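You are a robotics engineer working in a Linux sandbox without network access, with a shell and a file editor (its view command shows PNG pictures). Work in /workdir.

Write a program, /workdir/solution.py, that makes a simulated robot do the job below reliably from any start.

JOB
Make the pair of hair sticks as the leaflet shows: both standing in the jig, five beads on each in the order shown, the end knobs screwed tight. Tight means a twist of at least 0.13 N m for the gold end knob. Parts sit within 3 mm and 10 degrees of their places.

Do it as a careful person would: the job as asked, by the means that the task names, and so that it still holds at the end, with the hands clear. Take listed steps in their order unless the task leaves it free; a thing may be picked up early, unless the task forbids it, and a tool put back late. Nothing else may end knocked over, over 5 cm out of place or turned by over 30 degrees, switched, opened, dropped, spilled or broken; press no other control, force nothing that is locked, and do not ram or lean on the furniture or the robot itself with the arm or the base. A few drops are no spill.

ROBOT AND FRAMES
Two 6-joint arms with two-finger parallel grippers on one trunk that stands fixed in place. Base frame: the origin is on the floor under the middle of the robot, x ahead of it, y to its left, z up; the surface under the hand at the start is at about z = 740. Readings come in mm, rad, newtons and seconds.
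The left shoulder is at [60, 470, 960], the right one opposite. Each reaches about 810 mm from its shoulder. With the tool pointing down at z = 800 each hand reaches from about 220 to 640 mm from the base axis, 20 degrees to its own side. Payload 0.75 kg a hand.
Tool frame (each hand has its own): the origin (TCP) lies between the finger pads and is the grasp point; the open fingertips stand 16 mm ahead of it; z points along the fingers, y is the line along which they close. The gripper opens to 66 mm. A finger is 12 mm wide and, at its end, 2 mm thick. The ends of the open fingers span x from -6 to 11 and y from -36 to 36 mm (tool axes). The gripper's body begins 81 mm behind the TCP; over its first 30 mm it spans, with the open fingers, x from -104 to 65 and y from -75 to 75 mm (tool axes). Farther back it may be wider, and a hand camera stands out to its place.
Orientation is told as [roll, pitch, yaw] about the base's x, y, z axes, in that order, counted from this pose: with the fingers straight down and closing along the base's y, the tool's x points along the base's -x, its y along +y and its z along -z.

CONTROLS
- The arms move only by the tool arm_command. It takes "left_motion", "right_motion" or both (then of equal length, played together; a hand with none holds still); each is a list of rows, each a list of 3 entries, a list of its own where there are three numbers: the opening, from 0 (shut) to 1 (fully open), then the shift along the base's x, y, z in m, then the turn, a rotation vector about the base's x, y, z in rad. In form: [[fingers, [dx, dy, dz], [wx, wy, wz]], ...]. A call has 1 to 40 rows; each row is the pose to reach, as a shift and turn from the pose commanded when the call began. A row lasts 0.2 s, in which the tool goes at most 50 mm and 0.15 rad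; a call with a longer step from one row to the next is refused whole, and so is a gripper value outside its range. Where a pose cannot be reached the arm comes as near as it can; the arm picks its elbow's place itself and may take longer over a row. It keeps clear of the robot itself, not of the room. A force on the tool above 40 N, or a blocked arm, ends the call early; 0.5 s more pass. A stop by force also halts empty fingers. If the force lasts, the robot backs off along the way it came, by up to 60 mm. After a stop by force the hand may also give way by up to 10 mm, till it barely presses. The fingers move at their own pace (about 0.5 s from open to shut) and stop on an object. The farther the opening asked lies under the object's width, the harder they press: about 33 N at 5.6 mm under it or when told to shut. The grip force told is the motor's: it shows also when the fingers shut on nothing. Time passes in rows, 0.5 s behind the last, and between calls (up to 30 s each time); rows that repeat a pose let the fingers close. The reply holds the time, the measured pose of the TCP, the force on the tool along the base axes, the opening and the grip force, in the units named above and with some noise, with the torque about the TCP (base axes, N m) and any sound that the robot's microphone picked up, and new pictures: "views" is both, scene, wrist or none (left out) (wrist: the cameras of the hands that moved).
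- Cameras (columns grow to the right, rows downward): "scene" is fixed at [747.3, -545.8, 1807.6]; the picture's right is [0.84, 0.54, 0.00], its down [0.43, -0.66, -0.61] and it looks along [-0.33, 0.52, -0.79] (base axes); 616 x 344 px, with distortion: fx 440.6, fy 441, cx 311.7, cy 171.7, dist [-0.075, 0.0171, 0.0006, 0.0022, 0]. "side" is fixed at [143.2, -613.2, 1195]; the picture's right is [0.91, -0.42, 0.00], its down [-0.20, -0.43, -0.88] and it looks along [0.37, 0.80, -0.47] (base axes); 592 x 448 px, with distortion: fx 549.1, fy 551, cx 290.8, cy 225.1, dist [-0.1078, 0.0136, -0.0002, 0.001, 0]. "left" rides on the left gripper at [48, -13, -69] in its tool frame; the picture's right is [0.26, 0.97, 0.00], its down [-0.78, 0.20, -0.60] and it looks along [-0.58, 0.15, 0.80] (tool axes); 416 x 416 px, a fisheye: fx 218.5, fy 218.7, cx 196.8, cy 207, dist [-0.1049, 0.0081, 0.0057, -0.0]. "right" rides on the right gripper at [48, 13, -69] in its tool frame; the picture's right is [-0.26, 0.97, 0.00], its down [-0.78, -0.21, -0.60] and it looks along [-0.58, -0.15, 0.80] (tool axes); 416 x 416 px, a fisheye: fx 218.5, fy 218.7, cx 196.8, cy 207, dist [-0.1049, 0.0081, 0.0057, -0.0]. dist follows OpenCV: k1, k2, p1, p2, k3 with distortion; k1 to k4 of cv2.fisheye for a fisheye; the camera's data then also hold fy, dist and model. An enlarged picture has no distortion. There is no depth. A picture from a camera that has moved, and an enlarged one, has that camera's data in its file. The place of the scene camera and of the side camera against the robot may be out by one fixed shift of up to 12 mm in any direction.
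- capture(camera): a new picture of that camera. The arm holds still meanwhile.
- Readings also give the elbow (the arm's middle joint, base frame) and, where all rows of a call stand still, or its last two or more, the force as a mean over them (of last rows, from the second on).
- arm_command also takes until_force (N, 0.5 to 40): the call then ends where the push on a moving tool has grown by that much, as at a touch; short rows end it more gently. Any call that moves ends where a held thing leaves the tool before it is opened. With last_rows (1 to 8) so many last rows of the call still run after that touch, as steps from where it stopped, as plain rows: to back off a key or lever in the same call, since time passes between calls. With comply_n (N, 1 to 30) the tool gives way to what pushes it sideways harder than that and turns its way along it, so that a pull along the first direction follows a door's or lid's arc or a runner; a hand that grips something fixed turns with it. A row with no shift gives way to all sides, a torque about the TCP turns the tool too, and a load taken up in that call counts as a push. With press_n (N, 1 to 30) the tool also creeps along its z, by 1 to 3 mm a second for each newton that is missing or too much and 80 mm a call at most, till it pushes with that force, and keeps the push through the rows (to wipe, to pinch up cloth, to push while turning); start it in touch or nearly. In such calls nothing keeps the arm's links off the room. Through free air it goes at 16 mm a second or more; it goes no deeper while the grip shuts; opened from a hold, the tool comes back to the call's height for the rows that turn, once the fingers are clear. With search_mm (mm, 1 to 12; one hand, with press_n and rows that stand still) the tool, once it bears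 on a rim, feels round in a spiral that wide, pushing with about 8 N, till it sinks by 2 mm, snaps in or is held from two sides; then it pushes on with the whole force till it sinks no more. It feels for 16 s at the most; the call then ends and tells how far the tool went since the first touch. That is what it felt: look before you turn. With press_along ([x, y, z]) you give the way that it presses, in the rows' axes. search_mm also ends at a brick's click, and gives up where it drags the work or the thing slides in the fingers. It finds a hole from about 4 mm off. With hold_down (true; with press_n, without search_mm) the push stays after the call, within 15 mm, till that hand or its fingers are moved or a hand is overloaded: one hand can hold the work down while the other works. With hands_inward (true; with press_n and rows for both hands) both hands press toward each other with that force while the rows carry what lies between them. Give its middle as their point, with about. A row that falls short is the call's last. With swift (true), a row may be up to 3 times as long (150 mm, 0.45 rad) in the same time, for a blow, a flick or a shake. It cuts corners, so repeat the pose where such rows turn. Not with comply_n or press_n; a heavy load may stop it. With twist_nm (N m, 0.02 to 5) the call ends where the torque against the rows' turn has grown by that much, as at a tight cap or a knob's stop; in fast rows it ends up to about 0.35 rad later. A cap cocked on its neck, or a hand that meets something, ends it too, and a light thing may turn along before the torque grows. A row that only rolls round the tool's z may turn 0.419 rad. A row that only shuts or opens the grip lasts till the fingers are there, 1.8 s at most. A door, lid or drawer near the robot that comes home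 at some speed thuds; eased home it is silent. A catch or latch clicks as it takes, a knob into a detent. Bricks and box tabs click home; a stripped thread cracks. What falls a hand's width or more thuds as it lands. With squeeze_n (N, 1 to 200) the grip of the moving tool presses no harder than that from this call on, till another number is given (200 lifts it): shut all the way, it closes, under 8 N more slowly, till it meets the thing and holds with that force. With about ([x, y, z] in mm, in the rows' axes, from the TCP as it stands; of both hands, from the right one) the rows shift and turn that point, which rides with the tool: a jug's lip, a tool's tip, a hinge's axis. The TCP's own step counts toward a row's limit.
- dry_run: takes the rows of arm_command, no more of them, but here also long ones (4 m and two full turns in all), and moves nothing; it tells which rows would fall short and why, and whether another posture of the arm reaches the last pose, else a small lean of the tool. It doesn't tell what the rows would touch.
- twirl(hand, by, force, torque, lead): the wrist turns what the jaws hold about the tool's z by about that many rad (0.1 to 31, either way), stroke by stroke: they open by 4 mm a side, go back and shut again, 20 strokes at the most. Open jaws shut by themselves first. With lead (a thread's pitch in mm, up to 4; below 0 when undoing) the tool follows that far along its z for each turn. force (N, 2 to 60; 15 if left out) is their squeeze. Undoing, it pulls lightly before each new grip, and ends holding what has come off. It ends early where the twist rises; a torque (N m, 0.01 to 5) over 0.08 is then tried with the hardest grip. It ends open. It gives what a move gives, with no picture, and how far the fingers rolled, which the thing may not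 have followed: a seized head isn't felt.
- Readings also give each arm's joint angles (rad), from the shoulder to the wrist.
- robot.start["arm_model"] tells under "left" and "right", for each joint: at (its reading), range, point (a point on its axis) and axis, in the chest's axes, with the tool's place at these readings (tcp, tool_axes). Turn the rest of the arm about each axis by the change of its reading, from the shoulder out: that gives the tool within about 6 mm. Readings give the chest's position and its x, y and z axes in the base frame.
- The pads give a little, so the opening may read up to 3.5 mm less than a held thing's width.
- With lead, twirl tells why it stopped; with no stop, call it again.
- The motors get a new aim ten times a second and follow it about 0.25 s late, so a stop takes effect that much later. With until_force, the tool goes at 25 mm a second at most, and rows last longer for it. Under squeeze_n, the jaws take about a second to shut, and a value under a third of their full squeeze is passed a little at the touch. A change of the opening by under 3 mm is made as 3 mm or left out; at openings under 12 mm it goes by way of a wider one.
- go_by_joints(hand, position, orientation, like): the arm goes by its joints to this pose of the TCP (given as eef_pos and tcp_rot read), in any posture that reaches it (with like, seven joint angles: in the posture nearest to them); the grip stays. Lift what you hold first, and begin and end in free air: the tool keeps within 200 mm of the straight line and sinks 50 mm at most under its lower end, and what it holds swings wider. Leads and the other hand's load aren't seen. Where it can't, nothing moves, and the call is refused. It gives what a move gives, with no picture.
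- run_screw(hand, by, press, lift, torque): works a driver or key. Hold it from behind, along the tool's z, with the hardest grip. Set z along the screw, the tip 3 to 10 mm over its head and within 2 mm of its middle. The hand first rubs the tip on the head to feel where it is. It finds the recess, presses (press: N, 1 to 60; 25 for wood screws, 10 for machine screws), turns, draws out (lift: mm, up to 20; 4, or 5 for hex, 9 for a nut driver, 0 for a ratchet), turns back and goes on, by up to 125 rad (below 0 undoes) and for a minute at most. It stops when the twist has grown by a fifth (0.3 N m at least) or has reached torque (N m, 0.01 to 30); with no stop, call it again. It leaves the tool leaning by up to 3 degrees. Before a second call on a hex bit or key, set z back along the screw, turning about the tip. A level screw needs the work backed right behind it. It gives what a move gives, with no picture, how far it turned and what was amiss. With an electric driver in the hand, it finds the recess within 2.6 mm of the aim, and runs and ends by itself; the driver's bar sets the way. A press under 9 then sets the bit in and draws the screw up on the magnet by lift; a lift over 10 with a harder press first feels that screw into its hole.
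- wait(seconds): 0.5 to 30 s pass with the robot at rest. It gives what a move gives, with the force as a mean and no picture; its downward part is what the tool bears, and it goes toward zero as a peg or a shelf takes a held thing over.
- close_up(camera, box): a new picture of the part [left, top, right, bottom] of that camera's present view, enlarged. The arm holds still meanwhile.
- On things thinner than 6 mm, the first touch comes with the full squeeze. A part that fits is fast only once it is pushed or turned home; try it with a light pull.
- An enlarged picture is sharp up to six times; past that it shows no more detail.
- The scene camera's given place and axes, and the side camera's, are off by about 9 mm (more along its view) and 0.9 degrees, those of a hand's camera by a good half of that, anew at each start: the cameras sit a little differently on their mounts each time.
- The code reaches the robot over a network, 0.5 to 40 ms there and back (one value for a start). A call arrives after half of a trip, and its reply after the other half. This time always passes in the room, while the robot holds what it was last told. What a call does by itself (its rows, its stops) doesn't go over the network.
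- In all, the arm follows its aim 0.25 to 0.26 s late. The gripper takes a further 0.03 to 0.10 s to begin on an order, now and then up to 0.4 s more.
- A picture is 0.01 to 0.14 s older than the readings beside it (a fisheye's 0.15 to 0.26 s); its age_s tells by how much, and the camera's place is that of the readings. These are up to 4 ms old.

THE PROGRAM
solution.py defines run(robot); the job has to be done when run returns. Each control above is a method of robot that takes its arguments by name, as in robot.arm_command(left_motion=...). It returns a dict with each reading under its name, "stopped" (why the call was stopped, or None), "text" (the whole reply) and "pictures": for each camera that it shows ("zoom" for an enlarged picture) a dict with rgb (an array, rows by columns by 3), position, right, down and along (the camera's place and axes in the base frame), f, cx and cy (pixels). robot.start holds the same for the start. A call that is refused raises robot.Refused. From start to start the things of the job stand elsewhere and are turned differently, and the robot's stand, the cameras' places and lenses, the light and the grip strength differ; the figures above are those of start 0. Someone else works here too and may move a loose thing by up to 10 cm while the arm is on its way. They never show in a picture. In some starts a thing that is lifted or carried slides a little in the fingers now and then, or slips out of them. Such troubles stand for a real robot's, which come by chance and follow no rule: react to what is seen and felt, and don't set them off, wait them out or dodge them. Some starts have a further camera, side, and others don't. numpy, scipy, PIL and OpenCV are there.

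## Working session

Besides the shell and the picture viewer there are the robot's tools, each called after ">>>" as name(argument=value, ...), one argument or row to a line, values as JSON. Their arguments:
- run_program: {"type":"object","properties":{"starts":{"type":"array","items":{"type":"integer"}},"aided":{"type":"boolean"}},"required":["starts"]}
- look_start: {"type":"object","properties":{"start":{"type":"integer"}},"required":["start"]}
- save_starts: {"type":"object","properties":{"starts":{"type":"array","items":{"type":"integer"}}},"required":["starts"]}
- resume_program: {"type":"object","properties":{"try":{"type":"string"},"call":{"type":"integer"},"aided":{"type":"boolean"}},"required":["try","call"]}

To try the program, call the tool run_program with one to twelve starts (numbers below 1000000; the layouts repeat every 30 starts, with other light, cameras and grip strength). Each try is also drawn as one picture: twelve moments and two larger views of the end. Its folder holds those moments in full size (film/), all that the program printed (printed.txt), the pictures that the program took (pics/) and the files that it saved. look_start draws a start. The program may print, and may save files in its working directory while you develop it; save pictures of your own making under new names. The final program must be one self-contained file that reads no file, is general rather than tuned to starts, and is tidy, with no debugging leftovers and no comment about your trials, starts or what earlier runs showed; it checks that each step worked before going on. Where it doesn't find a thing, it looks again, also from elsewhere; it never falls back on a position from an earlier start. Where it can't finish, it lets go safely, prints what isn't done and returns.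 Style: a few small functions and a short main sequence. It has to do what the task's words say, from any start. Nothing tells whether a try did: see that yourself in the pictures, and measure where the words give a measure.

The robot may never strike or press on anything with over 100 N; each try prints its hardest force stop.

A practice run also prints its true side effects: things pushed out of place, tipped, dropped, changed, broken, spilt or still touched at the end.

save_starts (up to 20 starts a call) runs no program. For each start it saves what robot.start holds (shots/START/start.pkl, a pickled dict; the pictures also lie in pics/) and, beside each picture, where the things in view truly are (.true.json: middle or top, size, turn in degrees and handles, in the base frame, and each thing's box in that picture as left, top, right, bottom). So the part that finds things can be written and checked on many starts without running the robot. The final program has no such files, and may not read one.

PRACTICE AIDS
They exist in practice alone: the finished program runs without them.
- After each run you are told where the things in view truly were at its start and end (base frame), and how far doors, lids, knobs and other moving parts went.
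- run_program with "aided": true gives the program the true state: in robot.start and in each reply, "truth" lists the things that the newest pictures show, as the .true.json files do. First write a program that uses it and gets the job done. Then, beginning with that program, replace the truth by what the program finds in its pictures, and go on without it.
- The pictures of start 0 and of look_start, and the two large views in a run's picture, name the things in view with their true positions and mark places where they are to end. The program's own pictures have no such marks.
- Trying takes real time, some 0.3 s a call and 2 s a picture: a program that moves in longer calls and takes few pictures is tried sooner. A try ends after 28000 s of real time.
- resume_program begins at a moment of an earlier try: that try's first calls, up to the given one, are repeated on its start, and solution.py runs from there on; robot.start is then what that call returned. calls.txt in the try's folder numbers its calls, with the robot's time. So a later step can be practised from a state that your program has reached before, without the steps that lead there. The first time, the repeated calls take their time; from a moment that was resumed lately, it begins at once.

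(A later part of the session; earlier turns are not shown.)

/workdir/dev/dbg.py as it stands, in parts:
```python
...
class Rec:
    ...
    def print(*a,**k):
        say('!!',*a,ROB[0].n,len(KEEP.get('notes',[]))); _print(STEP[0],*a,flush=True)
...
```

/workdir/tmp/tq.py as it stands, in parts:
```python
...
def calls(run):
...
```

```bash
cd /workdir; stat -c '%y %n' runs/082_start*/solution.py runs/082_start*/film.png | awk '{print substr($2,1,8),$4}' | sort | sed -n '1p;10,20p'; python3 - <<'EOF'
import glob,re
for d in sorted(glob.glob('/workdir/runs/0[67]*_start*')):
    try: S=open(d+'/say.txt').read().split('\n'); G=open(d+'/log.txt').read()
    except Exception: continue
    st=[l for l in S if l.startswith('stroke 0.1')]
    if not st: continue
    L=[l.split() for l in open(d+'/calls.txt')]; t=[float(l[1]) for l in L]
    blocks=re.split(r'^--- ',G,flags=re.M)[1:]
    tw=[(int(b.split()[0]),b) for b in blocks if 'twist_nm' in b.split('\n')[0]]
    n,b=tw[-1]
    print(d[-12:],st,'dur',round(t[n-1]-t[n-2],1) if n<=len(t) else None,b.split('\n')[0][-50:])
print(b[:900])
EOF
```

```text
00:00:00 runs/082_start300/film.png
00:00:00 runs/082_start328/film.png
13:22:50 runs/082_start307/solution.py
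13:22:51 runs/082_start300/solution.py
13:22:51 runs/082_start312/solution.py
13:22:51 runs/082_start316/solution.py
13:23:01 runs/082_start304/solution.py
13:23:02 runs/082_start322/solution.py
13:23:03 runs/082_start309/solution.py
13:23:03 runs/082_start319/solution.py
13:23:13 runs/082_start328/solution.py
13:23:14 runs/082_start326/solution.py
060_start120 ['stroke 0.14 0.35 -0.35 0.09 False 14.8 [-0.93 -1.36 -0.34]', 'stroke 0.14 0.35 0.16 0.05 True 14.8 [-1.14  1.16  0.24]', 'stroke 0.14 0.35 0.18 0.05 True 14.8 [-0.87  0.83 -0.73]', 'stroke 0.14 0.35 0.17 0.03 True 14.8 [-1.3   1.28 -1.62]', 'stroke 0.14 0.35 0.2 0.01 True 14.8 [-0.84  0.14 -0.78]', 'stroke 0.14 0.35 0.2 0.04 True 14.8 [0.94 0.58 0.79]', 'stroke 0.14 0.35 0.2 0.01 True 14.8 [ 0.41 -1.09  0.45]', 'stroke 0.14 0.35 0.21 -0.01 True 14.8 [ 0.18  0.02 -0.41]'] dur 1.1 arm_command {'left_motion': 12, 'twist_nm': 0.135}
060_start124 ['stroke 0.14 0.35 0.18 0.0 True 14.9 [-0.24 -0.98 -0.83]', 'stroke 0.14 0.35 -0.34 0.1 False 14.7 [-0.82 -1.28 -0.7 ]', 'stroke 0.14 0.35 0.17 -0.05 True 14.9 [-0.27 -0.97  0.92]', 'stroke 0.14 0.35 -0.34 0.11 False 14.6 [-2.34  0.86  1.79]', 'stroke 0.14 0.35 -0.34 0.19 False 15.0 [-0.39 -2.52 -0.96]', 'stroke 0.14 0.35 -0.34 0.1 False 14.9 [-1.42 -0.93  0.43]', 'stroke 0.14 0.35 -0.34 0.1 False 14.9 [-1.14 -2.24  0.14]', 'stroke 0.14 0.35 -0.34 0.2 False 14.9 [-0.74 -2.08  0.4 ]'] dur 5.0 arm_command {'left_motion': 12, 'twist_nm': 0.135}
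060_start125 ['stroke 0.14 0.35 0.1 0.11 True 14.5 [-0.57 -0.67  1.04]', 'stroke 0.14 0.35 -0.34 0.17 False 14.8 [-0.33  0.14 -1.15]', 'stroke 0.14 0.35 0.07 0.05 True 14.5 [-0.49  0.98  1.65]', 'stroke 0.14 0.35 -0.34 0.13 False 14.8 [-0.79  0.48 -0.74]', 'stroke 0.14 0.35 -0.34 0.18 False 14.8 [-0.59 -1.21  0.18]', 'stroke 0.14 0.35 -0.34 0.19 False 14.8 [-0.49 -0.6   0.83]', 'stroke 0.14 0.35 -0.34 0.23 False 14.8 [-0.78 -0.44 -0.37]', 'stroke 0.14 0.35 -0.34 0.2 False 14.8 [-0.39 -1.5   1.22]'] dur 4.2 arm_command {'left_motion': 12, 'twist_nm': 0.135}
060_start132 ['stroke 0.14 0.35 -0.26 0.0 True 14.8 [-0.43 -1.41 -1.56]', 'stroke 0.14 0.35 0.19 -0.04 True 14.9 [-0.28 -1.05  1.65]', 'stroke 0.14 0.35 -0.27 0.06 True 14.8 [-0.54 -1.39  0.29]', 'stroke 0.14 0.35 -0.25 0.05 True 14.8 [-0.1  -1.69 -0.46]', 'stroke 0.14 0.35 -0.35 0.06 False 14.9 [-2.11 -1.89 -1.2 ]', 'stroke 0.14 0.35 0.05 0.09 True 14.8 [-0.67 -0.69 -1.02]', 'stroke 0.14 0.35 -0.19 0.05 True 14.9 [-0.85 -2.93  0.63]', 'stroke 0.14 0.35 0.03 0.07 True 14.8 [-0.91 -0.77 -0.09]'] dur 1.7 arm_command {'left_motion': 12, 'twist_nm': 0.135}
060_start134 ['stroke 0.14 0.35 0.08 0.08 True 14.7 [ 0.29 -0.41 -3.25]', 'stroke 0.14 0.35 0.04 0.07 True 14.7 [-0.23 -0.22 -0.96]', 'stroke 0.14 0.35 0.06 0.08 True 14.7 [-0.28  0.38 -1.02]', 'stroke 0.14 0.35 0.09 0.03 True 14.7 [ 0.11 -0.93  0.46]', 'stroke 0.14 0.35 0.15 -0.01 True 14.9 [ 0.04 -0.25  1.05]', 'stroke 0.14 0.35 0.18 0.02 True 14.9 [-0.32 -0.15 -0.32]', 'stroke 0.14 0.35 0.15 0.02 True 14.9 [ 0.02 -0.71  1.77]', 'stroke 0.14 0.35 0.18 0.01 True 14.9 [-0.04  0.55 -0.49]'] dur 1.2 arm_command {'left_motion': 12, 'twist_nm': 0.135}
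060_start137 ['stroke 0.14 0.35 -0.01 0.05 True 14.7 [ 0.86  0.55 -1.08]', 'stroke 0.14 0.35 -0.34 0.15 False 14.7 [ 0.19  0.83 -0.92]', 'stroke 0.14 0.35 -0.03 0.06 True 14.7 [ 0.59  0.38 -0.7 ]', 'stroke 0.14 0.35 -0.34 0.03 False 14.2 [ 0.07  0.73 -1.32]', 'stroke 0.14 0.35 -0.01 0.0 True 14.7 [ 0.43  2.04 -1.27]', 'stroke 0.14 0.35 -0.35 -0.01 False 14.2 [ 0.47  1.19 -0.57]', 'stroke 0.14 0.35 -0.35 0.05 False 14.6 [ 0.41  0.87 -0.16]', 'stroke 0.14 0.35 0.14 0.05 True 14.6 [0.14 0.71 1.82]', 'stroke 0.14 0.35 -0.35 0.04 False 14.2 [ 0.4   1.49 -0.73]', 'stroke 0.14 0.35 -0.34 0.13 False 14.6 [ 0.28  1.48 -0.79]', 'stroke 0.14 0.35 0.16 0.05 True 14.6 [-1.27  0.6   0.94]', 'stroke 0.14 0.35 0.17 -0.01 True 14.1 [-0.99  1.22 -0.52]', 'stroke 0.14 0.35 -0.34 0.07 False 14.2 [0.02 2.18 0.  ]', 'stroke 0.14 0.35 -0.34 0.08 False 14.6 [ 0.2   1.2  -0.54]', 'stroke 0.14 0.35 -0.34 0.15 False 14.9 [-0.94  0.06 -1.  ]', 'stroke 0.14 0.35 -0.35 0.12 False 14.9 [-0.84 -0.52 -0.19]', 'stroke 0.14 0.35 -0.35 0.07 False 14.9 [-0.57 -1.33 -0.23]', 'stroke 0.14 0.35 0.19 0.0 True 14.9 [0.22 0.28 0.11]'] dur 1.2 arm_command {'left_motion': 12, 'twist_nm': 0.135}
060_start140 ['stroke 0.14 0.35 0.22 0.06 True 14.8 [-0.3  -0.2  -1.09]', 'stroke 0.14 0.35 0.22 0.05 True 14.8 [-0.68  0.18  2.59]', 'stroke 0.14 0.35 0.17 0.0 True 15.0 [-1.23  0.28 -0.72]', 'stroke 0.14 0.35 -0.35 0.12 False 14.6 [-0.68 -1.43  0.07]'] dur 4.1 arm_command {'left_motion': 12, 'twist_nm': 0.135}
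060_start146 ['stroke 0.14 0.35 -0.34 0.08 False 14.9 [-1.4   0.71 -1.6 ]', 'stroke 0.14 0.35 0.18 0.03 True 14.9 [-0.42  0.07  0.23]', 'stroke 0.14 0.35 0.15 0.01 True 14.9 [-0.53  0.46 -0.88]', 'stroke 0.14 0.35 -0.34 0.16 False 14.4 [-1.1  -1.78  1.67]', 'stroke 0.14 0.35 0.14 0.05 True 14.9 [-0.89 -1.06 -0.41]', 'stroke 0.14 0.35 0.1 0.06 True 14.9 [-0.16 -1.05 -0.07]', 'stroke 0.14 0.35 0.14 0.04 True 14.9 [-0.3  -0.96 -0.44]', 'stroke 0.14 0.35 0.16 0.05 True 14.9 [-0.87 -0.54 -1.39]'] dur 1.3 arm_command {'left_motion': 12, 'twist_nm': 0.135}
060_start147 ['stroke 0.14 0.35 -0.34 0.14 False 14.8 [-0.41  0.75 -0.97]', 'stroke 0.14 0.35 -0.01 0.11 True 14.4 [-1.37 -0.2   1.24]', 'stroke 0.14 0.35 -0.34 0.14 False 14.8 [-0.27  0.05  0.11]', 'stroke 0.14 0.35 -0.34 0.14 False 14.8 [-0.15 -0.7  -0.5 ]', 'stroke 0.14 0.35 -0.34 0.17 False 14.8 [-0.97 -0.41 -0.01]', 'stroke 0.14 0.35 -0.35 0.22 False 14.8 [-1.42 -0.31 -0.32]', 'stroke 0.14 0.35 -0.26 0.01 True 14.8 [-0.42 -0.77 -0.47]', 'stroke 0.14 0.35 -0.34 0.09 False 14.8 [-0.48 -1.47  0.35]'] dur 4.5 arm_command {'left_motion': 12, 'twist_nm': 0.135}
060_start148 ['stroke 0.14 0.35 0.2 0.05 True 14.8 [-0.48 -0.53 -1.14]', 'stroke 0.14 0.35 0.16 0.04 True 14.8 [-0.77 -0.45  0.47]', 'stroke 0.14 0.35 0.19 -0.01 True 14.8 [-0.44  0.2   1.29]', 'stroke 0.14 0.35 -0.34 0.09 False 14.7 [-1.16 -0.57 -0.64]', 'stroke 0.14 0.35 -0.35 0.1 False 14.8 [-1.43 -1.1   0.08]', 'stroke 0.14 0.35 -0.34 0.1 False 14.8 [-1.54 -0.53  1.18]', 'stroke 0.14 0.35 -0.01 0.07 True 14.7 [-0.81 -0.61  0.17]', 'stroke 0.14 0.35 0.05 0.05 True 14.7 [-0.77 -1.1  -1.04]'] dur 1.5 arm_command {'left_motion': 12, 'twist_nm': 0.135}
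060_start149 ['stroke 0.14 0.35 -0.35 0.14 False 15.0 [-1.11  0.28  0.33]', 'stroke 0.14 0.35 -0.34 0.09 False 15.0 [-1.2  -0.17  0.06]', 'stroke 0.14 0.35 -0.35 0.09 False 15.0 [-0.94 -0.7   0.39]', 'stroke 0.14 0.35 0.01 0.08 True 14.7 [-0.36 -0.25 -1.46]', 'stroke 0.14 0.35 -0.34 0.07 False 14.7 [-1.01 -0.28 -0.32]', 'stroke 0.14 0.35 -0.34 0.12 False 14.7 [-0.81 -0.81 -0.11]', 'stroke 0.14 0.35 -0.34 0.08 False 14.7 [-1.04 -0.87 -0.49]', 'stroke 0.14 0.35 0.19 0.0 True 15.0 [-0.62  0.63 -0.09]'] dur 1.2 arm_command {'left_motion': 12, 'twist_nm': 0.135}
061_start124 ['stroke 0.14 0.35 -0.34 0.14 False 14.9 [-0.97 -1.36 -0.55]', 'stroke 0.14 0.35 -0.34 0.11 False 14.9 [-1.14 -0.78  0.79]', 'stroke 0.14 0.35 -0.34 0.17 False 14.9 [-1.03 -0.71 -0.96]', 'stroke 0.17 0.35 -0.34 0.17 False 14.9 [-1.61 -0.63  0.5 ]', 'stroke 0.17 0.35 -0.34 0.15 False 14.9 [-1.61 -0.86  0.18]', 'stroke 0.14 0.2 -0.19 0.18 False 14.7 [-1.46 -1.82 -0.15]', 'stroke 0.14 0.2 -0.17 0.14 True 14.7 [-0.89 -1.92  0.96]', 'stroke 0.14 0.2 -0.19 0.19 False 14.7 [-0.66 -2.05  0.77]', 'stroke 0.17 0.2 -0.19 0.23 False 14.7 [-0.85 -1.89  0.67]', 'stroke 0.17 0.2 -0.19 0.11 False 14.7 [-0.32 -2.66  0.36]', 'stroke 0.14 0.35 -0.07 0.09 True 14.7 [-0.58  0.3   1.19]', 'stroke 0.14 0.35 -0.19 0.05 True 14.9 [ 0.86 -2.7  -0.79]', 'stroke 0.14 0.35 -0.16 0.08 True 14.7 [-1.67 -0.12 -0.34]', 'stroke 0.17 0.35 -0.3 0.06 True 14.9 [-1.14  0.05 -1.86]', 'stroke 0.17 0.35 -0.34 0.11 False 14.9 [ 0.39 -1.95  0.83]', 'stroke 0.14 0.2 -0.19 0.16 False 14.7 [-0.83 -0.81  1.14]', 'stroke 0.14 0.2 -0.18 0.14 True 14.7 [-0.85 -0.9   1.24]', 'stroke 0.14 0.2 -0.2 0.19 False 14.7 [-0.22 -0.99  1.15]', 'stroke 0.17 0.2 -0.19 0.16 False 14.7 [-0.1  -0.45  0.  ]', 'stroke 0.17 0.2 -0.19 0.13 False 14.7 [-0.51 -0.93  1.97]'] dur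 4.2 5 arm_command {'left_motion': 16, 'twist_nm': 0.2}
062_start137 ['stroke 0.14 0.35 -0.34 0.05 False 14.2 [ 0.19  1.28 -1.36]', 'stroke 0.14 0.35 0.05 -0.01 False 0.0 [-5.17 -1.64 -1.68]', 'stroke 0.14 0.35 -0.2 0.02 False 0.0 [ 1.27  4.93 -3.4 ]', 'stroke 0.17 0.35 -0.34 0.09 False 14.7 [0.4  1.3  0.28]', 'stroke 0.17 0.35 -0.34 0.14 False 14.7 [0.8  0.07 0.15]', 'stroke 0.14 0.2 -0.11 -0.02 False 0.0 [-0.28  4.02  0.85]', 'stroke 0.14 0.2 -0.19 0.16 False 14.7 [0.18 0.64 0.46]', 'stroke 0.14 0.2 -0.13 0.05 True 14.7 [0.73 2.   1.03]', 'stroke 0.17 0.2 -0.19 0.14 False 14.7 [0.81 0.16 1.43]', 'stroke 0.17 0.2 -0.19 0.14 False 14.7 [0.26 0.1  1.3 ]', 'stroke 0.14 0.35 -0.35 0.06 False 14.2 [ 0.96  1.27 -1.13]', 'stroke 0.14 0.35 -0.34 0.01 False 0.0 [ 4.44  7.03 -0.91]', 'stroke 0.14 0.35 -0.32 0.02 False 0.0 [-0.14  4.14 -1.34]', 'stroke 0.17 0.35 -0.34 0.07 False 14.9 [1.73 1.03 0.82]', 'stroke 0.17 0.35 -0.34 0.15 False 15.0 [ 1.54  0.71 -0.42]', 'stroke 0.14 0.2 -0.2 0.07 False 12.2 [1.05 2.63 0.29]', 'stroke 0.14 0.2 -0.19 0.12 False 14.4 [-0.17  1.98  0.51]', 'stroke 0.14 0.2 -0.19 0.14 False 14.6 [0.01 1.85 0.45]', 'stroke 0.17 0.2 -0.19 0.13 False 14.7 [0.69 2.03 0.25]', 'stroke 0.17 0.2 -0.19 0.17 False 14.7 [0.81 1.79 0.88]'] dur 3.9 4 arm_command {'left_motion': 15, 'twist_nm': 0.2}
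064_start153 ['stroke 0.18 0.2 -0.19 0.12 False 14.8 [-0.06 -0.95  0.92]', 'stroke 0.18 0.2 -0.19 0.16 False 14.8 [-0.62 -0.59  0.43]', 'stroke 0.18 0.2 -0.19 0.12 False 14.8 [-0.59 -1.3   0.31]', 'stroke 0.18 0.2 -0.19 0.13 False 14.8 [-0.89 -0.8   0.35]', 'stroke 0.18 0.2 -0.19 0.12 False 14.8 [-0.45 -0.52  0.05]', 'stroke 0.18 0.2 -0.06 0.16 True 14.8 [-0.93  0.58  0.67]', 'stroke 0.18 0.2 -0.19 0.14 False 14.8 [-0.83 -0.31 -0.11]', 'stroke 0.18 0.2 -0.19 0.12 False 14.8 [-1.06 -0.18  0.26]', 'stroke 0.18 0.2 -0.19 0.16 False 14.8 [-0.71 -0.47 -0.22]', 'stroke 0.18 0.2 -0.19 0.15 False 14.8 [-1.69 -0.28 -0.97]', 'stroke 0.18 0.2 -0.19 0.13 False 14.8 [-1.38 -0.43 -0.29]', 'stroke 0.18 0.2 -0.19 0.09 False 14.8 [-0.91 -1.46 -0.56]', 'stroke 0.18 0.2 -0.19 0.08 False 14.8 [-1.25 -1.13 -0.35]', 'stroke 0.18 0.2 -0.19 0.14 False 14.8 [-1.05 -0.72 -0.98]', 'stroke 0.18 0.2 -0.19 0.1 False 14.8 [-1.1  -0.84 -0.26]', 'stroke 0.18 0.2 -0.19 0.15 False 14.8 [-0.66 -1.51  0.71]', 'stroke 0.18 0.2 -0.2 0.06 False 14.8 [-1.31 -0.4  -0.09]', 'stroke 0.18 0.2 -0.19 0.13 False 14.8 [-1.04 -0.48 -0.4 ]', 'stroke 0.18 0.2 -0.19 0.07 False 14.8 [-0.33 -1.39  0.58]', 'stroke 0.18 0.2 -0.19 0.1 False 14.8 [-1.01 -0.77 -0.19]', 'stroke 0.18 0.2 -0.19 0.12 False 14.8 [-0.92 -0.43  0.79]'] dur 3.5 left_motion': 15, 'twist_nm': 0.17550000000000002}
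064_start155 ['stroke 0.18 0.2 -0.2 0.04 False 14.4 [-0.58 -4.43  2.02]', 'stroke 0.18 0.2 -0.2 0.08 False 14.4 [-1.58 -1.45  0.03]', 'stroke 0.18 0.2 -0.19 0.12 False 14.4 [-2.04 -0.73  0.02]', 'stroke 0.18 0.2 -0.19 0.12 False 14.4 [-1.16 -2.17  0.01]', 'stroke 0.18 0.2 -0.19 0.07 False 14.4 [-1.76 -2.14  1.24]', 'stroke 0.18 0.2 -0.2 0.18 False 14.8 [-1.73 -1.58  0.32]', 'stroke 0.18 0.2 -0.19 0.13 False 14.8 [-1.81 -1.92 -0.46]', 'stroke 0.18 0.2 -0.2 0.05 False 14.4 [-2.04 -1.52  0.55]', 'stroke 0.18 0.2 -0.19 0.09 False 14.4 [-2.04 -2.49  1.17]', 'stroke 0.18 0.2 -0.2 0.16 False 14.4 [-1.77 -1.27 -0.33]', 'stroke 0.18 0.2 -0.19 0.15 False 14.8 [-1.84 -1.94 -0.18]', 'stroke 0.18 0.2 -0.19 0.19 False 14.8 [-1.7  -0.43 -0.59]', 'stroke 0.18 0.2 -0.19 0.17 False 14.8 [-0.38 -1.52  0.2 ]', 'stroke 0.18 0.2 -0.19 0.19 False 14.8 [-0.99 -0.78 -0.11]', 'stroke 0.18 0.2 -0.16 0.09 True 14.8 [-0.29 -0.38  0.37]', 'stroke 0.18 0.2 -0.19 0.15 False 14.8 [-1.1  -1.21 -0.25]'] dur 5.2 left_motion': 15, 'twist_nm': 0.17550000000000002}
064_start156 ['stroke 0.18 0.2 -0.19 0.17 False 14.7 [ 0.32  0.05 -0.33]', 'stroke 0.18 0.2 -0.19 0.1 False 14.7 [ 0.54  0.08 -0.19]', 'stroke 0.18 0.2 -0.19 0.13 False 14.7 [-0.35  0.65  0.08]', 'stroke 0.18 0.2 -0.19 0.11 False 14.4 [-0.21  0.52  0.58]', 'stroke 0.18 0.2 -0.19 0.12 False 14.7 [ 0.79 -0.38  0.1 ]', 'stroke 0.18 0.2 -0.19 0.1 False 14.7 [ 0.01  0.47 -0.19]', 'stroke 0.18 0.2 -0.19 0.22 False 14.7 [-0.15  1.45  0.05]', 'stroke 0.18 0.2 -0.19 0.14 False 14.7 [0.21 0.29 0.17]', 'stroke 0.18 0.2 -0.19 0.15 False 14.7 [-0.05  0.8  -0.28]', 'stroke 0.18 0.2 -0.18 0.17 True 14.7 [-0.58 -0.22 -0.77]', 'stroke 0.18 0.2 -0.19 0.17 False 14.7 [-0.58 -0.89 -0.19]', 'stroke 0.18 0.2 -0.18 0.21 False 14.7 [-0.04 -0.56  0.2 ]', 'stroke 0.18 0.2 -0.19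 0.21 False 14.7 [-0.65 -0.57 -0.12]'] dur 6.4 left_motion': 15, 'twist_nm': 0.17550000000000002}
064_start159 ['stroke 0.18 0.2 -0.19 0.18 False 14.9 [ 0.86 -1.92  0.49]', 'stroke 0.18 0.2 -0.19 0.18 False 14.9 [-0.17 -0.6  -1.38]', 'stroke 0.18 0.2 -0.19 0.18 False 14.9 [-0.55  0.3  -1.17]', 'stroke 0.18 0.2 -0.2 0.19 False 14.9 [-0.77  0.47 -1.  ]', 'stroke 0.18 0.2 -0.19 0.17 False 14.6 [-0.59 -0.8  -0.41]', 'stroke 0.18 0.2 -0.19 0.22 False 14.6 [-0.45 -0.04 -1.37]', 'stroke 0.18 0.2 -0.19 0.2 False 14.6 [-0.24 -0.38  0.5 ]', 'stroke 0.18 0.2 -0.19 0.18 False 14.6 [ 0.01 -0.85 -0.11]'] dur 4.2 left_motion': 16, 'twist_nm': 0.17550000000000002}
064_start163 ['stroke 0.18 0.2 -0.19 0.21 False 14.7 [-0.22 -0.53 -2.01]', 'stroke 0.18 0.2 -0.19 0.17 False 14.7 [ 0.   -1.26  1.18]', 'stroke 0.18 0.2 -0.19 0.17 False 14.7 [-0.1  -0.45 -1.35]', 'stroke 0.18 0.2 -0.19 0.17 False 14.7 [ 0.31 -0.6  -0.3 ]', 'stroke 0.18 0.2 -0.19 0.13 False 14.9 [-0.77 -1.43 -0.87]', 'stroke 0.18 0.2 -0.19 0.18 False 14.9 [-0.64 -0.64  1.  ]', 'stroke 0.18 0.2 -0.19 0.13 False 14.9 [-0.59 -1.25 -0.13]', 'stroke 0.18 0.2 -0.19 0.16 False 14.9 [-0.68 -1.31  0.8 ]', 'stroke 0.18 0.2 -0.19 0.16 False 14.9 [ 0.04 -0.7  -0.22]', 'stroke 0.18 0.2 -0.19 0.2 False 14.9 [-0.55 -0.37 -0.17]'] dur 6.3 left_motion': 15, 'twist_nm': 0.17550000000000002}
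064_start164 ['stroke 0.18 0.2 -0.19 0.12 False 14.7 [ 0.43 -1.87  0.81]', 'stroke 0.18 0.2 -0.19 0.1 False 14.7 [ 0.18 -0.53  0.42]', 'stroke 0.18 0.2 -0.2 0.1 False 14.7 [ 0.3  -1.05  0.55]', 'stroke 0.18 0.2 -0.2 0.06 False 14.7 [ 0.34 -1.44  0.21]', 'stroke 0.18 0.2 -0.2 0.1 False 14.7 [ 0.06 -0.38 -0.17]', 'stroke 0.18 0.2 -0.19 0.1 False 14.7 [-0.19 -0.11 -0.02]', 'stroke 0.18 0.2 -0.2 0.04 False 14.7 [-0.13  0.04  0.2 ]', 'stroke 0.18 0.2 -0.19 0.11 False 14.7 [-0.18  0.11  0.  ]', 'stroke 0.18 0.2 -0.19 0.19 False 14.5 [-0.44 -0.77  1.62]', 'stroke 0.18 0.2 -0.19 0.13 False 14.7 [-0.39 -0.38  0.54]', 'stroke 0.18 0.2 -0.19 0.12 False 14.7 [-0.2   0.19 -0.17]', 'stroke 0.18 0.2 -0.19 0.18 False 14.5 [-0.37 -1.    1.84]', 'stroke 0.18 0.2 -0.19 0.12 False 15.0 [-1.12 -0.71 -1.16]', 'stroke 0.18 0.2 -0.19 0.15 False 15.0 [-1.27 -1.18 -0.19]', 'stroke 0.18 0.2 -0.19 0.19 False 15.0 [-1.25 -1.16 -0.62]', 'stroke 0.18 0.2 -0.19 0.15 False 15.0 [-1.19 -0.98  0.7 ]', 'stroke 0.18 0.2 -0.19 0.17 False 15.0 [-1.11 -1.19  0.4 ]'] dur 4.6 left_motion': 16, 'twist_nm': 0.17550000000000002}
< truncated lines 33-36 >
... 0.53]', 'stroke 0.18 0.2 -0.2 0.11 False 14.8 [-0.69 -0.89  0.69]', 'stroke 0.18 0.2 -0.19 0.1 False 14.8 [-0.72 -0.8   0.12]', 'stroke 0.18 0.2 -0.19 0.12 False 14.8 [-0.7  -0.66  0.28]', 'stroke 0.18 0.2 -0.19 0.1 False 14.8 [-0.55 -1.08  0.75]'] dur 6.1 left_motion': 16, 'twist_nm': 0.17550000000000002}
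064_start175 ['stroke 0.18 0.2 -0.2 0.16 False 14.8 [ 0.14 -2.83  0.06]', 'stroke 0.18 0.2 -0.19 0.22 False 15.0 [-1.06  1.16 -2.56]', 'stroke 0.18 0.2 -0.2 0.09 False 14.8 [-1.12  0.11  0.21]', 'stroke 0.18 0.2 -0.2 0.12 False 14.8 [-0.84  0.75  0.85]', 'stroke 0.18 0.2 -0.2 0.11 False 14.8 [-1.49  0.61 -0.72]', 'stroke 0.18 0.2 -0.19 0.05 False 14.8 [-1.08  0.28 -0.77]', 'stroke 0.18 0.2 -0.19 0.14 False 14.8 [-0.98  0.8  -0.53]', 'stroke 0.18 0.2 -0.2 0.17 False 14.8 [-1.53 -1.59  0.64]', 'stroke 0.18 0.2 -0.19 0.09 False 14.6 [-0.45 -0.56  0.32]', 'stroke 0.18 0.2 -0.19 0.1 False 14.6 [-0.93 -0.17 -0.45]', 'stroke 0.18 0.2 -0.19 0.07 False 14.6 [-1.01 -0.2  -1.9 ]', 'stroke 0.18 0.2 -0.19 0.15 False 14.6 [-0.33 -0.32 -0.71]', 'stroke 0.18 0.2 -0.2 0.07 False 14.6 [-0.52 -0.36 -0.85]', 'stroke 0.18 0.2 -0.19 0.14 False 14.6 [-0.16 -0.63 -0.05]', 'stroke 0.18 0.2 -0.2 0.15 False 14.6 [-0.82 -0.53  0.29]', 'stroke 0.18 0.2 -0.2 0.09 False 14.6 [-0.18 -1.16 -1.18]', 'stroke 0.18 0.2 -0.2 0.16 False 14.6 [-0.28 -0.    1.85]'] dur 5.3 left_motion': 16, 'twist_nm': 0.17550000000000002}
064_start179 ['stroke 0.18 0.2 -0.2 0.06 False 14.8 [-0.88 -0.02 -0.45]', 'stroke 0.18 0.2 -0.2 0.12 False 14.8 [-1.25  0.36 -0.11]', 'stroke 0.18 0.2 -0.2 0.04 False 14.8 [-1.39 -0.79  0.22]', 'stroke 0.18 0.2 -0.2 0.13 False 14.8 [-1.29  0.06  0.85]', 'stroke 0.18 0.2 -0.2 0.12 False 14.8 [-0.97 -0.09 -0.17]', 'stroke 0.18 0.2 -0.2 0.07 False 14.8 [-1.34  0.56  0.  ]', 'stroke 0.18 0.2 -0.2 0.06 False 14.8 [-1.2   0.24  0.22]', 'stroke 0.18 0.2 -0.2 0.11 False 14.8 [-1.04 -0.25  0.59]', 'stroke 0.18 0.2 -0.2 0.12 False 14.8 [-1.29  0.47  0.7 ]', 'stroke 0.18 0.2 -0.19 0.14 False 14.8 [-0.84 -0.54 -0.39]', 'stroke 0.18 0.2 -0.2 0.05 False 14.8 [-1.29  0.07  0.68]', 'stroke 0.18 0.2 -0.2 0.04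 False 14.8 [-0.93 -0.41 -0.15]', 'stroke 0.18 0.2 -0.19 0.1 False 15.0 [-0.61 -0.82 -0.9 ]', 'stroke 0.18 0.2 -0.19 0.15 False 15.0 [-1.18  0.22 -0.9 ]', 'stroke 0.18 0.2 -0.19 0.21 False 15.0 [-0.95  0.32 -0.43]', 'stroke 0.18 0.2 -0.2 0.15 False 15.0 [-0.75 -0.2  -0.15]', 'stroke 0.18 0.2 -0.19 0.1 False 15.0 [-1.58  0.35  0.19]', 'stroke 0.18 0.2 -0.19 0.06 False 15.0 [-1.26  0.57  0.35]', 'stroke 0.18 0.2 -0.19 0.15 False 14.7 [-1.22 -0.77  0.72]'] dur 5.1 left_motion': 15, 'twist_nm': 0.17550000000000002}
068_start181 ['stroke 0.18 0.2 -0.19 0.19 False 14.8 [-1.15  0.34 -0.4 ]', 'stroke 0.18 0.2 -0.2 0.18 False 14.8 [-1.64 -1.63  0.98]', 'stroke 0.18 0.2 -0.2 0.22 False 14.8 [-1.39 -1.   -1.1 ]', 'stroke 0.18 0.2 -0.19 0.14 False 14.8 [-0.63 -0.55  0.52]', 'stroke 0.18 0.2 -0.2 0.13 False 14.8 [-0.41 -0.82 -1.  ]', 'stroke 0.18 0.2 -0.19 0.15 False 14.8 [-0.78  0.49 -1.44]', 'stroke 0.18 0.2 -0.09 0.1 True 14.8 [-0.8  -0.3  -0.01]', 'stroke 0.18 0.2 -0.19 0.17 False 14.8 [-0.32 -1.28  0.09]', 'stroke 0.18 0.2 -0.19 0.15 False 14.8 [-0.73 -1.25  0.93]'] dur 3.1 0 arm_command {'left_motion': 13, 'twist_nm': 0.6}
068_start182 ['stroke 0.18 0.2 -0.2 0.12 False 14.8 [-0.62 -0.05 -1.33]', 'stroke 0.18 0.2 -0.19 0.09 False 14.8 [-0.25 -1.08 -1.73]', 'stroke 0.18 0.2 -0.19 0.03 False 14.8 [-0.97 -0.59  1.08]', 'stroke 0.18 0.2 -0.19 0.16 False 14.8 [-0.77  0.69 -1.08]', 'stroke 0.18 0.2 -0.19 0.13 False 14.8 [-0.83  0.87 -0.31]', 'stroke 0.18 0.2 -0.2 0.16 False 14.8 [-0.75 -0.52  0.08]', 'stroke 0.18 0.2 -0.19 0.09 False 14.8 [-0.47 -0.72 -1.14]', 'stroke 0.18 0.2 -0.2 0.14 False 14.8 [-0.64 -0.38 -0.14]', 'stroke 0.18 0.2 -0.19 0.11 False 14.8 [-1.07  0.09  0.97]', 'stroke 0.18 0.2 -0.19 0.13 False 14.8 [-0.66 -0.51 -0.42]', 'stroke 0.18 0.2 -0.19 0.06 False 14.8 [-0.77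 -1.08 -0.07]', 'stroke 0.18 0.2 -0.2 0.05 False 14.8 [-0.66 -1.46 -0.15]', 'stroke 0.18 0.2 -0.19 0.15 False 14.8 [-0.62  0.04 -0.06]', 'stroke 0.18 0.2 -0.19 0.1 False 14.8 [-0.89 -0.87  0.14]', 'stroke 0.18 0.2 -0.19 0.12 False 14.8 [-0.83 -0.1  -0.35]', 'stroke 0.18 0.2 -0.19 0.2 False 14.8 [-0.77 -0.83  0.15]', 'stroke 0.18 0.2 -0.19 0.15 False 14.8 [-1.13 -1.02  0.09]', 'stroke 0.18 0.2 -0.19 0.17 False 14.8 [-1.31 -1.07  0.8 ]'] dur 3.1 1 arm_command {'left_motion': 13, 'twist_nm': 0.6}
068_start187 ['stroke 0.18 0.2 -0.19 0.15 False 14.8 [-0.41 -0.38 -1.05]', 'stroke 0.18 0.2 0.02 0.06 True 14.8 [ 0.33 -0.53 -0.87]', 'stroke 0.18 0.2 -0.19 0.21 False 14.8 [-0.46 -0.46 -0.16]', 'stroke 0.18 0.2 -0.2 0.15 False 14.8 [-0.36 -1.42 -0.05]', 'stroke 0.18 0.2 -0.19 0.13 False 14.8 [-0.44 -0.27  0.25]', 'stroke 0.18 0.2 -0.2 0.08 False 14.8 [-0.11 -0.74  0.18]', 'stroke 0.18 0.2 -0.2 0.09 False 14.8 [-0.97 -0.39  0.61]', 'stroke 0.18 0.2 -0.2 0.12 False 14.8 [-0.73 -0.1   0.41]', 'stroke 0.18 0.2 -0.2 0.14 False 14.8 [-0.49 -0.45  0.38]', 'stroke 0.18 0.2 -0.19 0.16 False 14.8 [-0.3  -0.27  0.99]', 'stroke 0.18 0.2 -0.2 0.14 False 14.8 [-0.75  0.37 -0.64]', 'stroke 0.18 0.2 -0.19 0.13 False 14.8 [-0.4  -0.61  0.14]', 'stroke 0.18 0.2 -0.2 0.1 False 14.8 [-0.25 -0.98 -0.41]', 'stroke 0.18 0.2 -0.2 0.11 False 14.8 [-0.89 -0.05 -0.02]', 'stroke 0.18 0.2 -0.2 0.12 False 14.8 [-0.65 -0.46  0.38]', 'stroke 0.18 0.2 -0.19 0.1 False 14.8 [-0.77  0.68  0.18]'] dur 3.4 7 arm_command {'left_motion': 14, 'twist_nm': 0.6}
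068_start188 ['stroke 0.18 0.2 -0.19 0.18 False 14.7 [-0.05 -1.73  0.02]', 'stroke 0.18 0.2 -0.2 0.19 False 14.9 [-0.2  -1.16  0.24]', 'stroke 0.18 0.2 -0.19 0.18 False 14.9 [-0.45  0.32 -0.23]', 'stroke 0.18 0.2 -0.19 0.21 False 14.9 [-0.16  0.08 -0.1 ]', 'stroke 0.18 0.2 -0.19 0.13 False 14.7 [-1.51 -0.97 -1.98]', 'stroke 0.18 0.2 -0.19 0.14 False 14.7 [-0.6  -1.63  0.71]', 'stroke 0.18 0.2 -0.19 0.15 False 14.7 [-1.12 -0.58 -0.67]', 'stroke 0.18 0.2 -0.19 0.15 False 14.7 [-0.93 -0.45 -0.61]', 'stroke 0.18 0.2 -0.19 0.21 False 14.7 [-1.09 -0.99 -0.04]'] dur 3.1 0 arm_command {'left_motion': 13, 'twist_nm': 0.6}
068_start190 ['stroke 0.18 0.2 -0.2 0.13 False 14.9 [-0.74  0.16  0.66]', 'stroke 0.18 0.2 -0.19 0.19 False 14.9 [-0.55 -1.36  0.89]', 'stroke 0.18 0.2 -0.19 0.17 False 14.9 [-0.84 -0.22  0.79]', 'stroke 0.18 0.2 -0.19 0.15 False 14.9 [-0.47 -0.66  0.69]', 'stroke 0.18 0.2 -0.19 0.19 False 14.9 [-0.44  0.23 -0.14]', 'stroke 0.18 0.2 -0.19 0.15 False 14.9 [ 0.1  -0.53 -1.8 ]', 'stroke 0.18 0.2 -0.19 0.14 True 14.9 [-0.52 -0.28 -1.17]', 'stroke 0.18 0.2 -0.19 0.2 False 14.9 [-0.44 -0.54  0.02]', 'stroke 0.18 0.2 -0.19 0.22 False 14.9 [-0.6   0.29 -0.62]'] dur 3.3 2 arm_command {'left_motion': 14, 'twist_nm': 0.6}
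068_start191 ['stroke 0.18 0.2 -0.19 0.14 False 14.6 [-0.39 -1.23  2.43]', 'stroke 0.18 0.2 -0.19 0.12 False 14.8 [-0.72 -0.7  -0.2 ]', 'stroke 0.18 0.2 -0.19 0.15 False 14.8 [-0.23 -1.65  0.68]', 'stroke 0.18 0.2 -0.19 0.13 False 14.8 [-0.4  -0.22 -0.1 ]', 'stroke 0.18 0.2 -0.19 0.2 False 14.8 [-0.25 -0.27  0.53]', 'stroke 0.18 0.2 -0.2 0.16 False 14.8 [-0.64 -0.06  0.11]', 'stroke 0.18 0.2 -0.2 0.15 False 14.6 [-1.33 -1.74 -0.42]', 'stroke 0.18 0.2 -0.19 0.14 False 14.6 [-1.33 -1.19  0.36]', 'stroke 0.18 0.2 -0.19 0.19 False 14.6 [-1.46 -1.34  0.17]', 'stroke 0.18 0.2 -0.19 0.17 False 14.6 [-1.49 -1.43  0.02]'] dur 3.1 9 arm_command {'left_motion': 13, 'twist_nm': 0.6}
068_start195 ['stroke 0.18 0.2 -0.19 0.22 False 15.0 [-0.5  -1.16  0.1 ]', 'stroke 0.18 0.2 -0.2 0.17 False 14.6 [-0.46 -1.41  0.27]', 'stroke 0.18 0.2 -0.2 0.16 False 14.6 [-1.01 -1.01  0.31]', 'stroke 0.18 0.2 -0.19 0.12 False 14.6 [-0.57 -1.07  0.52]', 'stroke 0.18 0.2 -0.2 0.17 False 15.0 [-0.64 -1.57 -0.29]', 'stroke 0.18 0.2 -0.19 0.16 False 14.3 [-0.65 -1.65  1.21]', 'stroke 0.18 0.2 -0.2 0.06 False 15.0 [-1.25 -0.32 -1.42]', 'stroke 0.18 0.2 -0.19 0.13 False 14.3 [-0.83 -1.55  0.74]', 'stroke 0.18 0.2 -0.19 0.11 False 14.3 [-1.55 -0.88  0.77]', 'stroke 0.18 0.2 -0.19 0.13 False 14.3 [-1.3  -1.4   0.64]', 'stroke 0.18 0.2 -0.19 0.13 False 14.3 [-1.62 -0.6   0.88]', 'stroke 0.18 0.2 -0.2 0.05 False 15.0 [-1.26 -0.25  0.05]', 'stroke 0.18 0.2 -0.2 0.1 False 15.0 [-0.91 -1.26  0.02]', 'stroke 0.18 0.2 -0.19 0.15 False 14.3 [-1.24 -0.1   1.1 ]', 'stroke 0.18 0.2 -0.2 0.06 False 15.0 [-0.74 -0.36 -0.36]', 'stroke 0.18 0.2 -0.19 0.08 False 14.3 [-1.37 -1.13  0.88]', 'stroke 0.18 0.2 -0.19 0.13 False 14.3 [-1.87 -0.97  0.36]'] dur 3.1 1 arm_command {'left_motion': 13, 'twist_nm': 0.6}
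068_start196 ['stroke 0.18 0.2 -0.2 0.11 False 15.0 [-0.5  -1.57  0.6 ]', 'stroke 0.18 0.2 -0.19 0.14 False 15.0 [-0.64 -0.36 -0.44]', 'stroke 0.18 0.2 -0.2 0.12 False 15.0 [-0.18 -0.88 -0.1 ]', 'stroke 0.18 0.2 -0.2 0.06 False 15.0 [-0.71 -0.5  -0.18]', 'stroke 0.18 0.2 -0.19 0.11 False 15.0 [-0.19 -1.91  0.41]', 'stroke 0.18 0.2 -0.19 0.11 False 15.0 [-0.47 -1.63 -0.57]', 'stroke 0.18 0.2 -0.2 0.09 False 15.0 [-1.09  0.4   0.39]', 'stroke 0.18 0.2 -0.19 0.11 False 15.0 [-1.07 -0.35  0.49]', 'stroke 0.18 0.2 -0.2 0.11 False 15.0 [-1.02 -0.58  1.15]', 'stroke 0.18 0.2 -0.19 0.17 False 15.0 [-1.25 -0.13  1.03]', 'stroke 0.18 0.2 -0.2 0.12 False 15.0 [-0.21 -0.17  0.14]', 'stroke 0.18 0.2 -0.2 0.1 False 15.0 [ 0.45 -2.75  0.69]', 'stroke 0.18 0.2 -0.2 0.18 False 14.6 [-1.03  0.52  0.63]', 'stroke 0.18 0.2 -0.19 0.14 False 14.6 [-1.21 -0.01 -0.07]', 'stroke 0.18 0.2 -0.2 0.2 False 14.6 [-1.09 -0.4  -0.05]', 'stroke 0.18 0.2 -0.19 0.14 False 14.6 [ 0.34 -1.54  0.32]'] dur 3.1 8 arm_command {'left_motion': 13, 'twist_nm': 0.6}
068_start198 ['stroke 0.18 0.2 -0.19 0.16 False 14.8 [-1.49  0.79 -0.06]', 'stroke 0.18 0.2 -0.19 0.15 False 14.8 [-0.62 -2.8  -0.69]', 'stroke 0.18 0.2 -0.19 0.11 False 14.8 [-0.89 -1.83 -1.51]', 'stroke 0.18 0.2 -0.19 0.11 False 14.8 [-0.84 -1.37  0.11]', 'stroke 0.18 0.2 -0.19 0.12 False 14.8 [-0.92 -1.47  1.3 ]', 'stroke 0.18 0.2 -0.19 0.18 False 14.8 [-1.28 -1.08  0.24]', 'stroke 0.18 0.2 -0.19 0.17 False 14.8 [-1.24 -1.42  0.45]', 'stroke 0.18 0.2 -0.19 0.19 False 14.8 [ 0.21 -1.67  0.87]', 'stroke 0.18 0.2 -0.19 0.15 False 14.8 [-0.52 -0.3  -0.19]', 'stroke 0.18 0.2 -0.19 0.18 False 14.6 [-0.71 -1.58  1.72]', 'stroke 0.18 0.2 -0.19 0.19 False 14.8 [-0.61 -1.17 -0.18]'] dur 3.3 5 arm_command {'left_motion': 14, 'twist_nm': 0.6}
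068_start199 ['stroke 0.18 0.2 -0.19 0.09 False 14.7 [ 0.36 -0.7   0.58]', 'stroke 0.18 0.2 -0.2 0.13 False 14.7 [-0.3   0.68  1.03]', 'stroke 0.18 0.2 -0.19 0.19 False 14.7 [ 0.12  0.24 -0.1 ]', 'stroke 0.18 0.2 -0.19 0.12 False 14.7 [ 0.03  0.29 -0.52]', 'stroke 0.18 0.2 -0.19 0.13 False 14.7 [-0.12  0.57 -0.28]', 'stroke 0.18 0.2 -0.2 0.12 False 14.7 [-0.27  0.84  0.34]', 'stroke 0.18 0.2 -0.19 0.15 False 14.7 [ 0.16 -0.05  0.66]', 'stroke 0.18 0.2 -0.2 0.15 False 14.7 [ 0.37 -0.22 -0.45]', 'stroke 0.18 0.2 -0.19 0.11 False 14.7 [ 0.47 -0.13 -0.5 ]', 'stroke 0.18 0.2 -0.19 0.13 False 14.7 [ 0.38 -0.52  0.38]', 'stroke 0.18 0.2 -0.19 0.12 False 14.7 [-0.32  0.41 -0.23]', 'stroke 0.18 0.2 -0.19 0.15 False 14.7 [ 0.16 -0.25  0.46]', 'stroke 0.18 0.2 -0.19 0.22 False 14.7 [ 0.51 -1.14  0.3 ]', 'stroke 0.18 0.2 -0.19 0.22 False 14.7 [-0.16  0.04  0.5 ]', 'stroke 0.18 0.2 -0.19 0.17 False 14.7 [-0.76 -0.45 -0.32]', 'stroke 0.18 0.2 -0.19 0.19 False 14.7 [-0.36 -0.69  0.13]'] dur 3.1 1 arm_command {'left_motion': 13, 'twist_nm': 0.6}
068_start202 ['stroke 0.18 0.2 -0.2 0.12 False 14.7 [-0.2  -2.05 -0.12]', 'stroke 0.18 0.2 -0.2 0.02 False 14.7 [-0.56 -0.37 -0.33]', 'stroke 0.18 0.2 -0.2 0.07 False 14.7 [-0.88 -1.34 -0.81]', 'stroke 0.18 0.2 -0.2 0.11 False 14.7 [-0.71 -0.71  1.36]', 'stroke 0.18 0.2 -0.2 0.09 False 14.7 [-0.98 -0.04 -0.23]', 'stroke 0.18 0.2 -0.19 0.11 False 14.7 [-0.52 -0.19  1.37]', 'stroke 0.18 0.2 -0.2 0.06 False 14.7 [-0.92  0.26 -0.26]', 'stroke 0.18 0.2 -0.2 0.09 False 14.7 [-1.04  0.52  0.06]', 'stroke 0.18 0.2 -0.2 0.04 False 14.7 [-0.73 -0.44  0.64]', 'stroke 0.18 0.2 -0.19 0.11 False 14.7 [-1.31  1.05  0.5 ]', 'stroke 0.18 0.2 -0.19 0.19 False 14.7 [-0.97 -0.64  0.16]', 'stroke 0.18 0.2 -0.2 0.11 False 14.7 [-1.16  0.87  0.42]', 'stroke 0.18 0.2 -0.19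 0.11 False 14.9 [ 0.02 -2.19 -0.67]', 'stroke 0.18 0.2 -0.19 0.1 False 14.9 [-1.33 -0.37 -0.32]', 'stroke 0.18 0.2 -0.19 0.13 False 14.9 [-1.21  0.24 -0.48]', 'stroke 0.18 0.2 -0.19 0.09 False 14.9 [-1.17 -0.42  0.52]', 'stroke 0.18 0.2 -0.19 0.06 False 14.9 [-0.84 -0.66 -0.18]', 'stroke 0.18 0.2 0.06 0.03 True 14.7 [-0.51  0.26  0.36]', 'stroke 0.18 0.2 -0.19 0.18 False 14.9 [-0.84 -0.2  -0.35]', 'stroke 0.18 0.2 -0.19 0.09 False 14.9 [ 0.05 -1.81 -0.99]', 'stroke 0.18 0.2 -0.19 0.1 False 14.9 [-1.2   0.34 -0.23]', 'stroke 0.18 0.2 -0.19 0.1 False 14.9 [-0.94 -0.94  0.16]', 'stroke 0.18 0.2 -0.19 0.09 False 14.9 [-0.9  -0.3   0.17]', 'stroke 0.18 0.2 -0.19 0.12 False 14.9 [-0.96 -1.09  0.17]'] dur 3.5 1 arm_command {'left_motion': 13, 'twist_nm': 0.6}
068_start203 ['stroke 0.18 0.2 -0.2 0.21 False 14.6 [-0.48 -1.59 -1.72]', 'stroke 0.18 0.2 -0.2 0.2 False 14.6 [-1.29 -0.91  0.24]', 'stroke 0.18 0.2 -0.19 0.26 False 14.6 [-1.57 -1.   -0.59]', 'stroke 0.18 0.2 -0.19 0.23 False 14.6 [-1.65 -0.61  0.16]', 'stroke 0.18 0.2 -0.2 0.08 False 14.8 [-0.06 -1.83  0.62]', 'stroke 0.18 0.2 -0.2 0.11 False 14.8 [-1.02 -0.76 -1.23]', 'stroke 0.18 0.2 -0.19 0.09 False 14.8 [-1.17 -0.33 -0.7 ]', 'stroke 0.18 0.2 -0.19 0.14 False 14.8 [-1.07 -0.5  -1.11]', 'stroke 0.18 0.2 -0.2 0.1 False 14.8 [-0.74 -0.28 -0.37]', 'stroke 0.18 0.2 -0.19 0.15 False 14.8 [-0.27 -1.06  0.08]', 'stroke 0.18 0.2 -0.19 0.15 False 14.8 [-0.99 -0.42 -0.32]', 'stroke 0.18 0.2 -0.06 0.11 True 14.8 [-0.87 -0.02  0.23]'] dur 3.1 3 arm_command {'left_motion': 13, 'twist_nm': 0.6}
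074_start170 ['stroke 0.17 -0.02 True 15.0', 'stroke 0.17 -0.16 True 15.0', 'stroke 0.17 -0.01 True 15.0', 'stroke 0.17 -0.01 True 14.6', 'stroke 0.17 -0.17 False 14.6', 'stroke 0.17 -0.17 False 14.6', 'stroke 0.17 -0.17 False 14.6', 'stroke 0.17 -0.17 False 14.6'] dur 3.9 1 arm_command {'left_motion': 9, 'twist_nm': 0.08}
1211 arm_command {'left_motion': 9, 'twist_nm': 0.08}
clock: 2916.5
left_eef_pos: [470.3, 142.4, 954.8]
left_tcp_rot: [-0.018, -0.298, -0.859]
left_wrist_force: [-2.5, 0.5, -1.1]
left_mean force: [-2.62, 0.74, -0.12]
left_ft_torque: [0.0, -0.01, 0.11]
left_gripper_width: 14.6
left_grasp_force: 33.2
left_joint angles: [0.644, 0.415, 0.0, 1.374, 0.093, 1.068, -0.251]
left_elbow: [200.2, 364.9, 1211.0]
right_eef_pos: [436.0, 30.1, 1033.0]
right_tcp_rot: [0.0, -0.566, 1.545]
right_wrist_force: [0.5, 0.1, 0.5]
right_mean force: [0.06, 0.0, 0.12]
right_ft_torque: [0.01, 0.0, 0.01]
right_gripper_width: 66.0
right_grasp_force: 0.0
right_joint angles: [0.812, 0.756, 0.0, 0.6, 0.375, 1.361, -0.733]
right_elbow: [230.9, -289.1, 1138.1]
left joints allow a turn about the tool's z of: [2.793, -3.316]
chest position: [-0.0, -0.0, 960.0]
chest axes: [[1.0, 0.0, 0.0], [0.0, 1.0, 0.0], [0.0, 0.0, 1.0]]
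```

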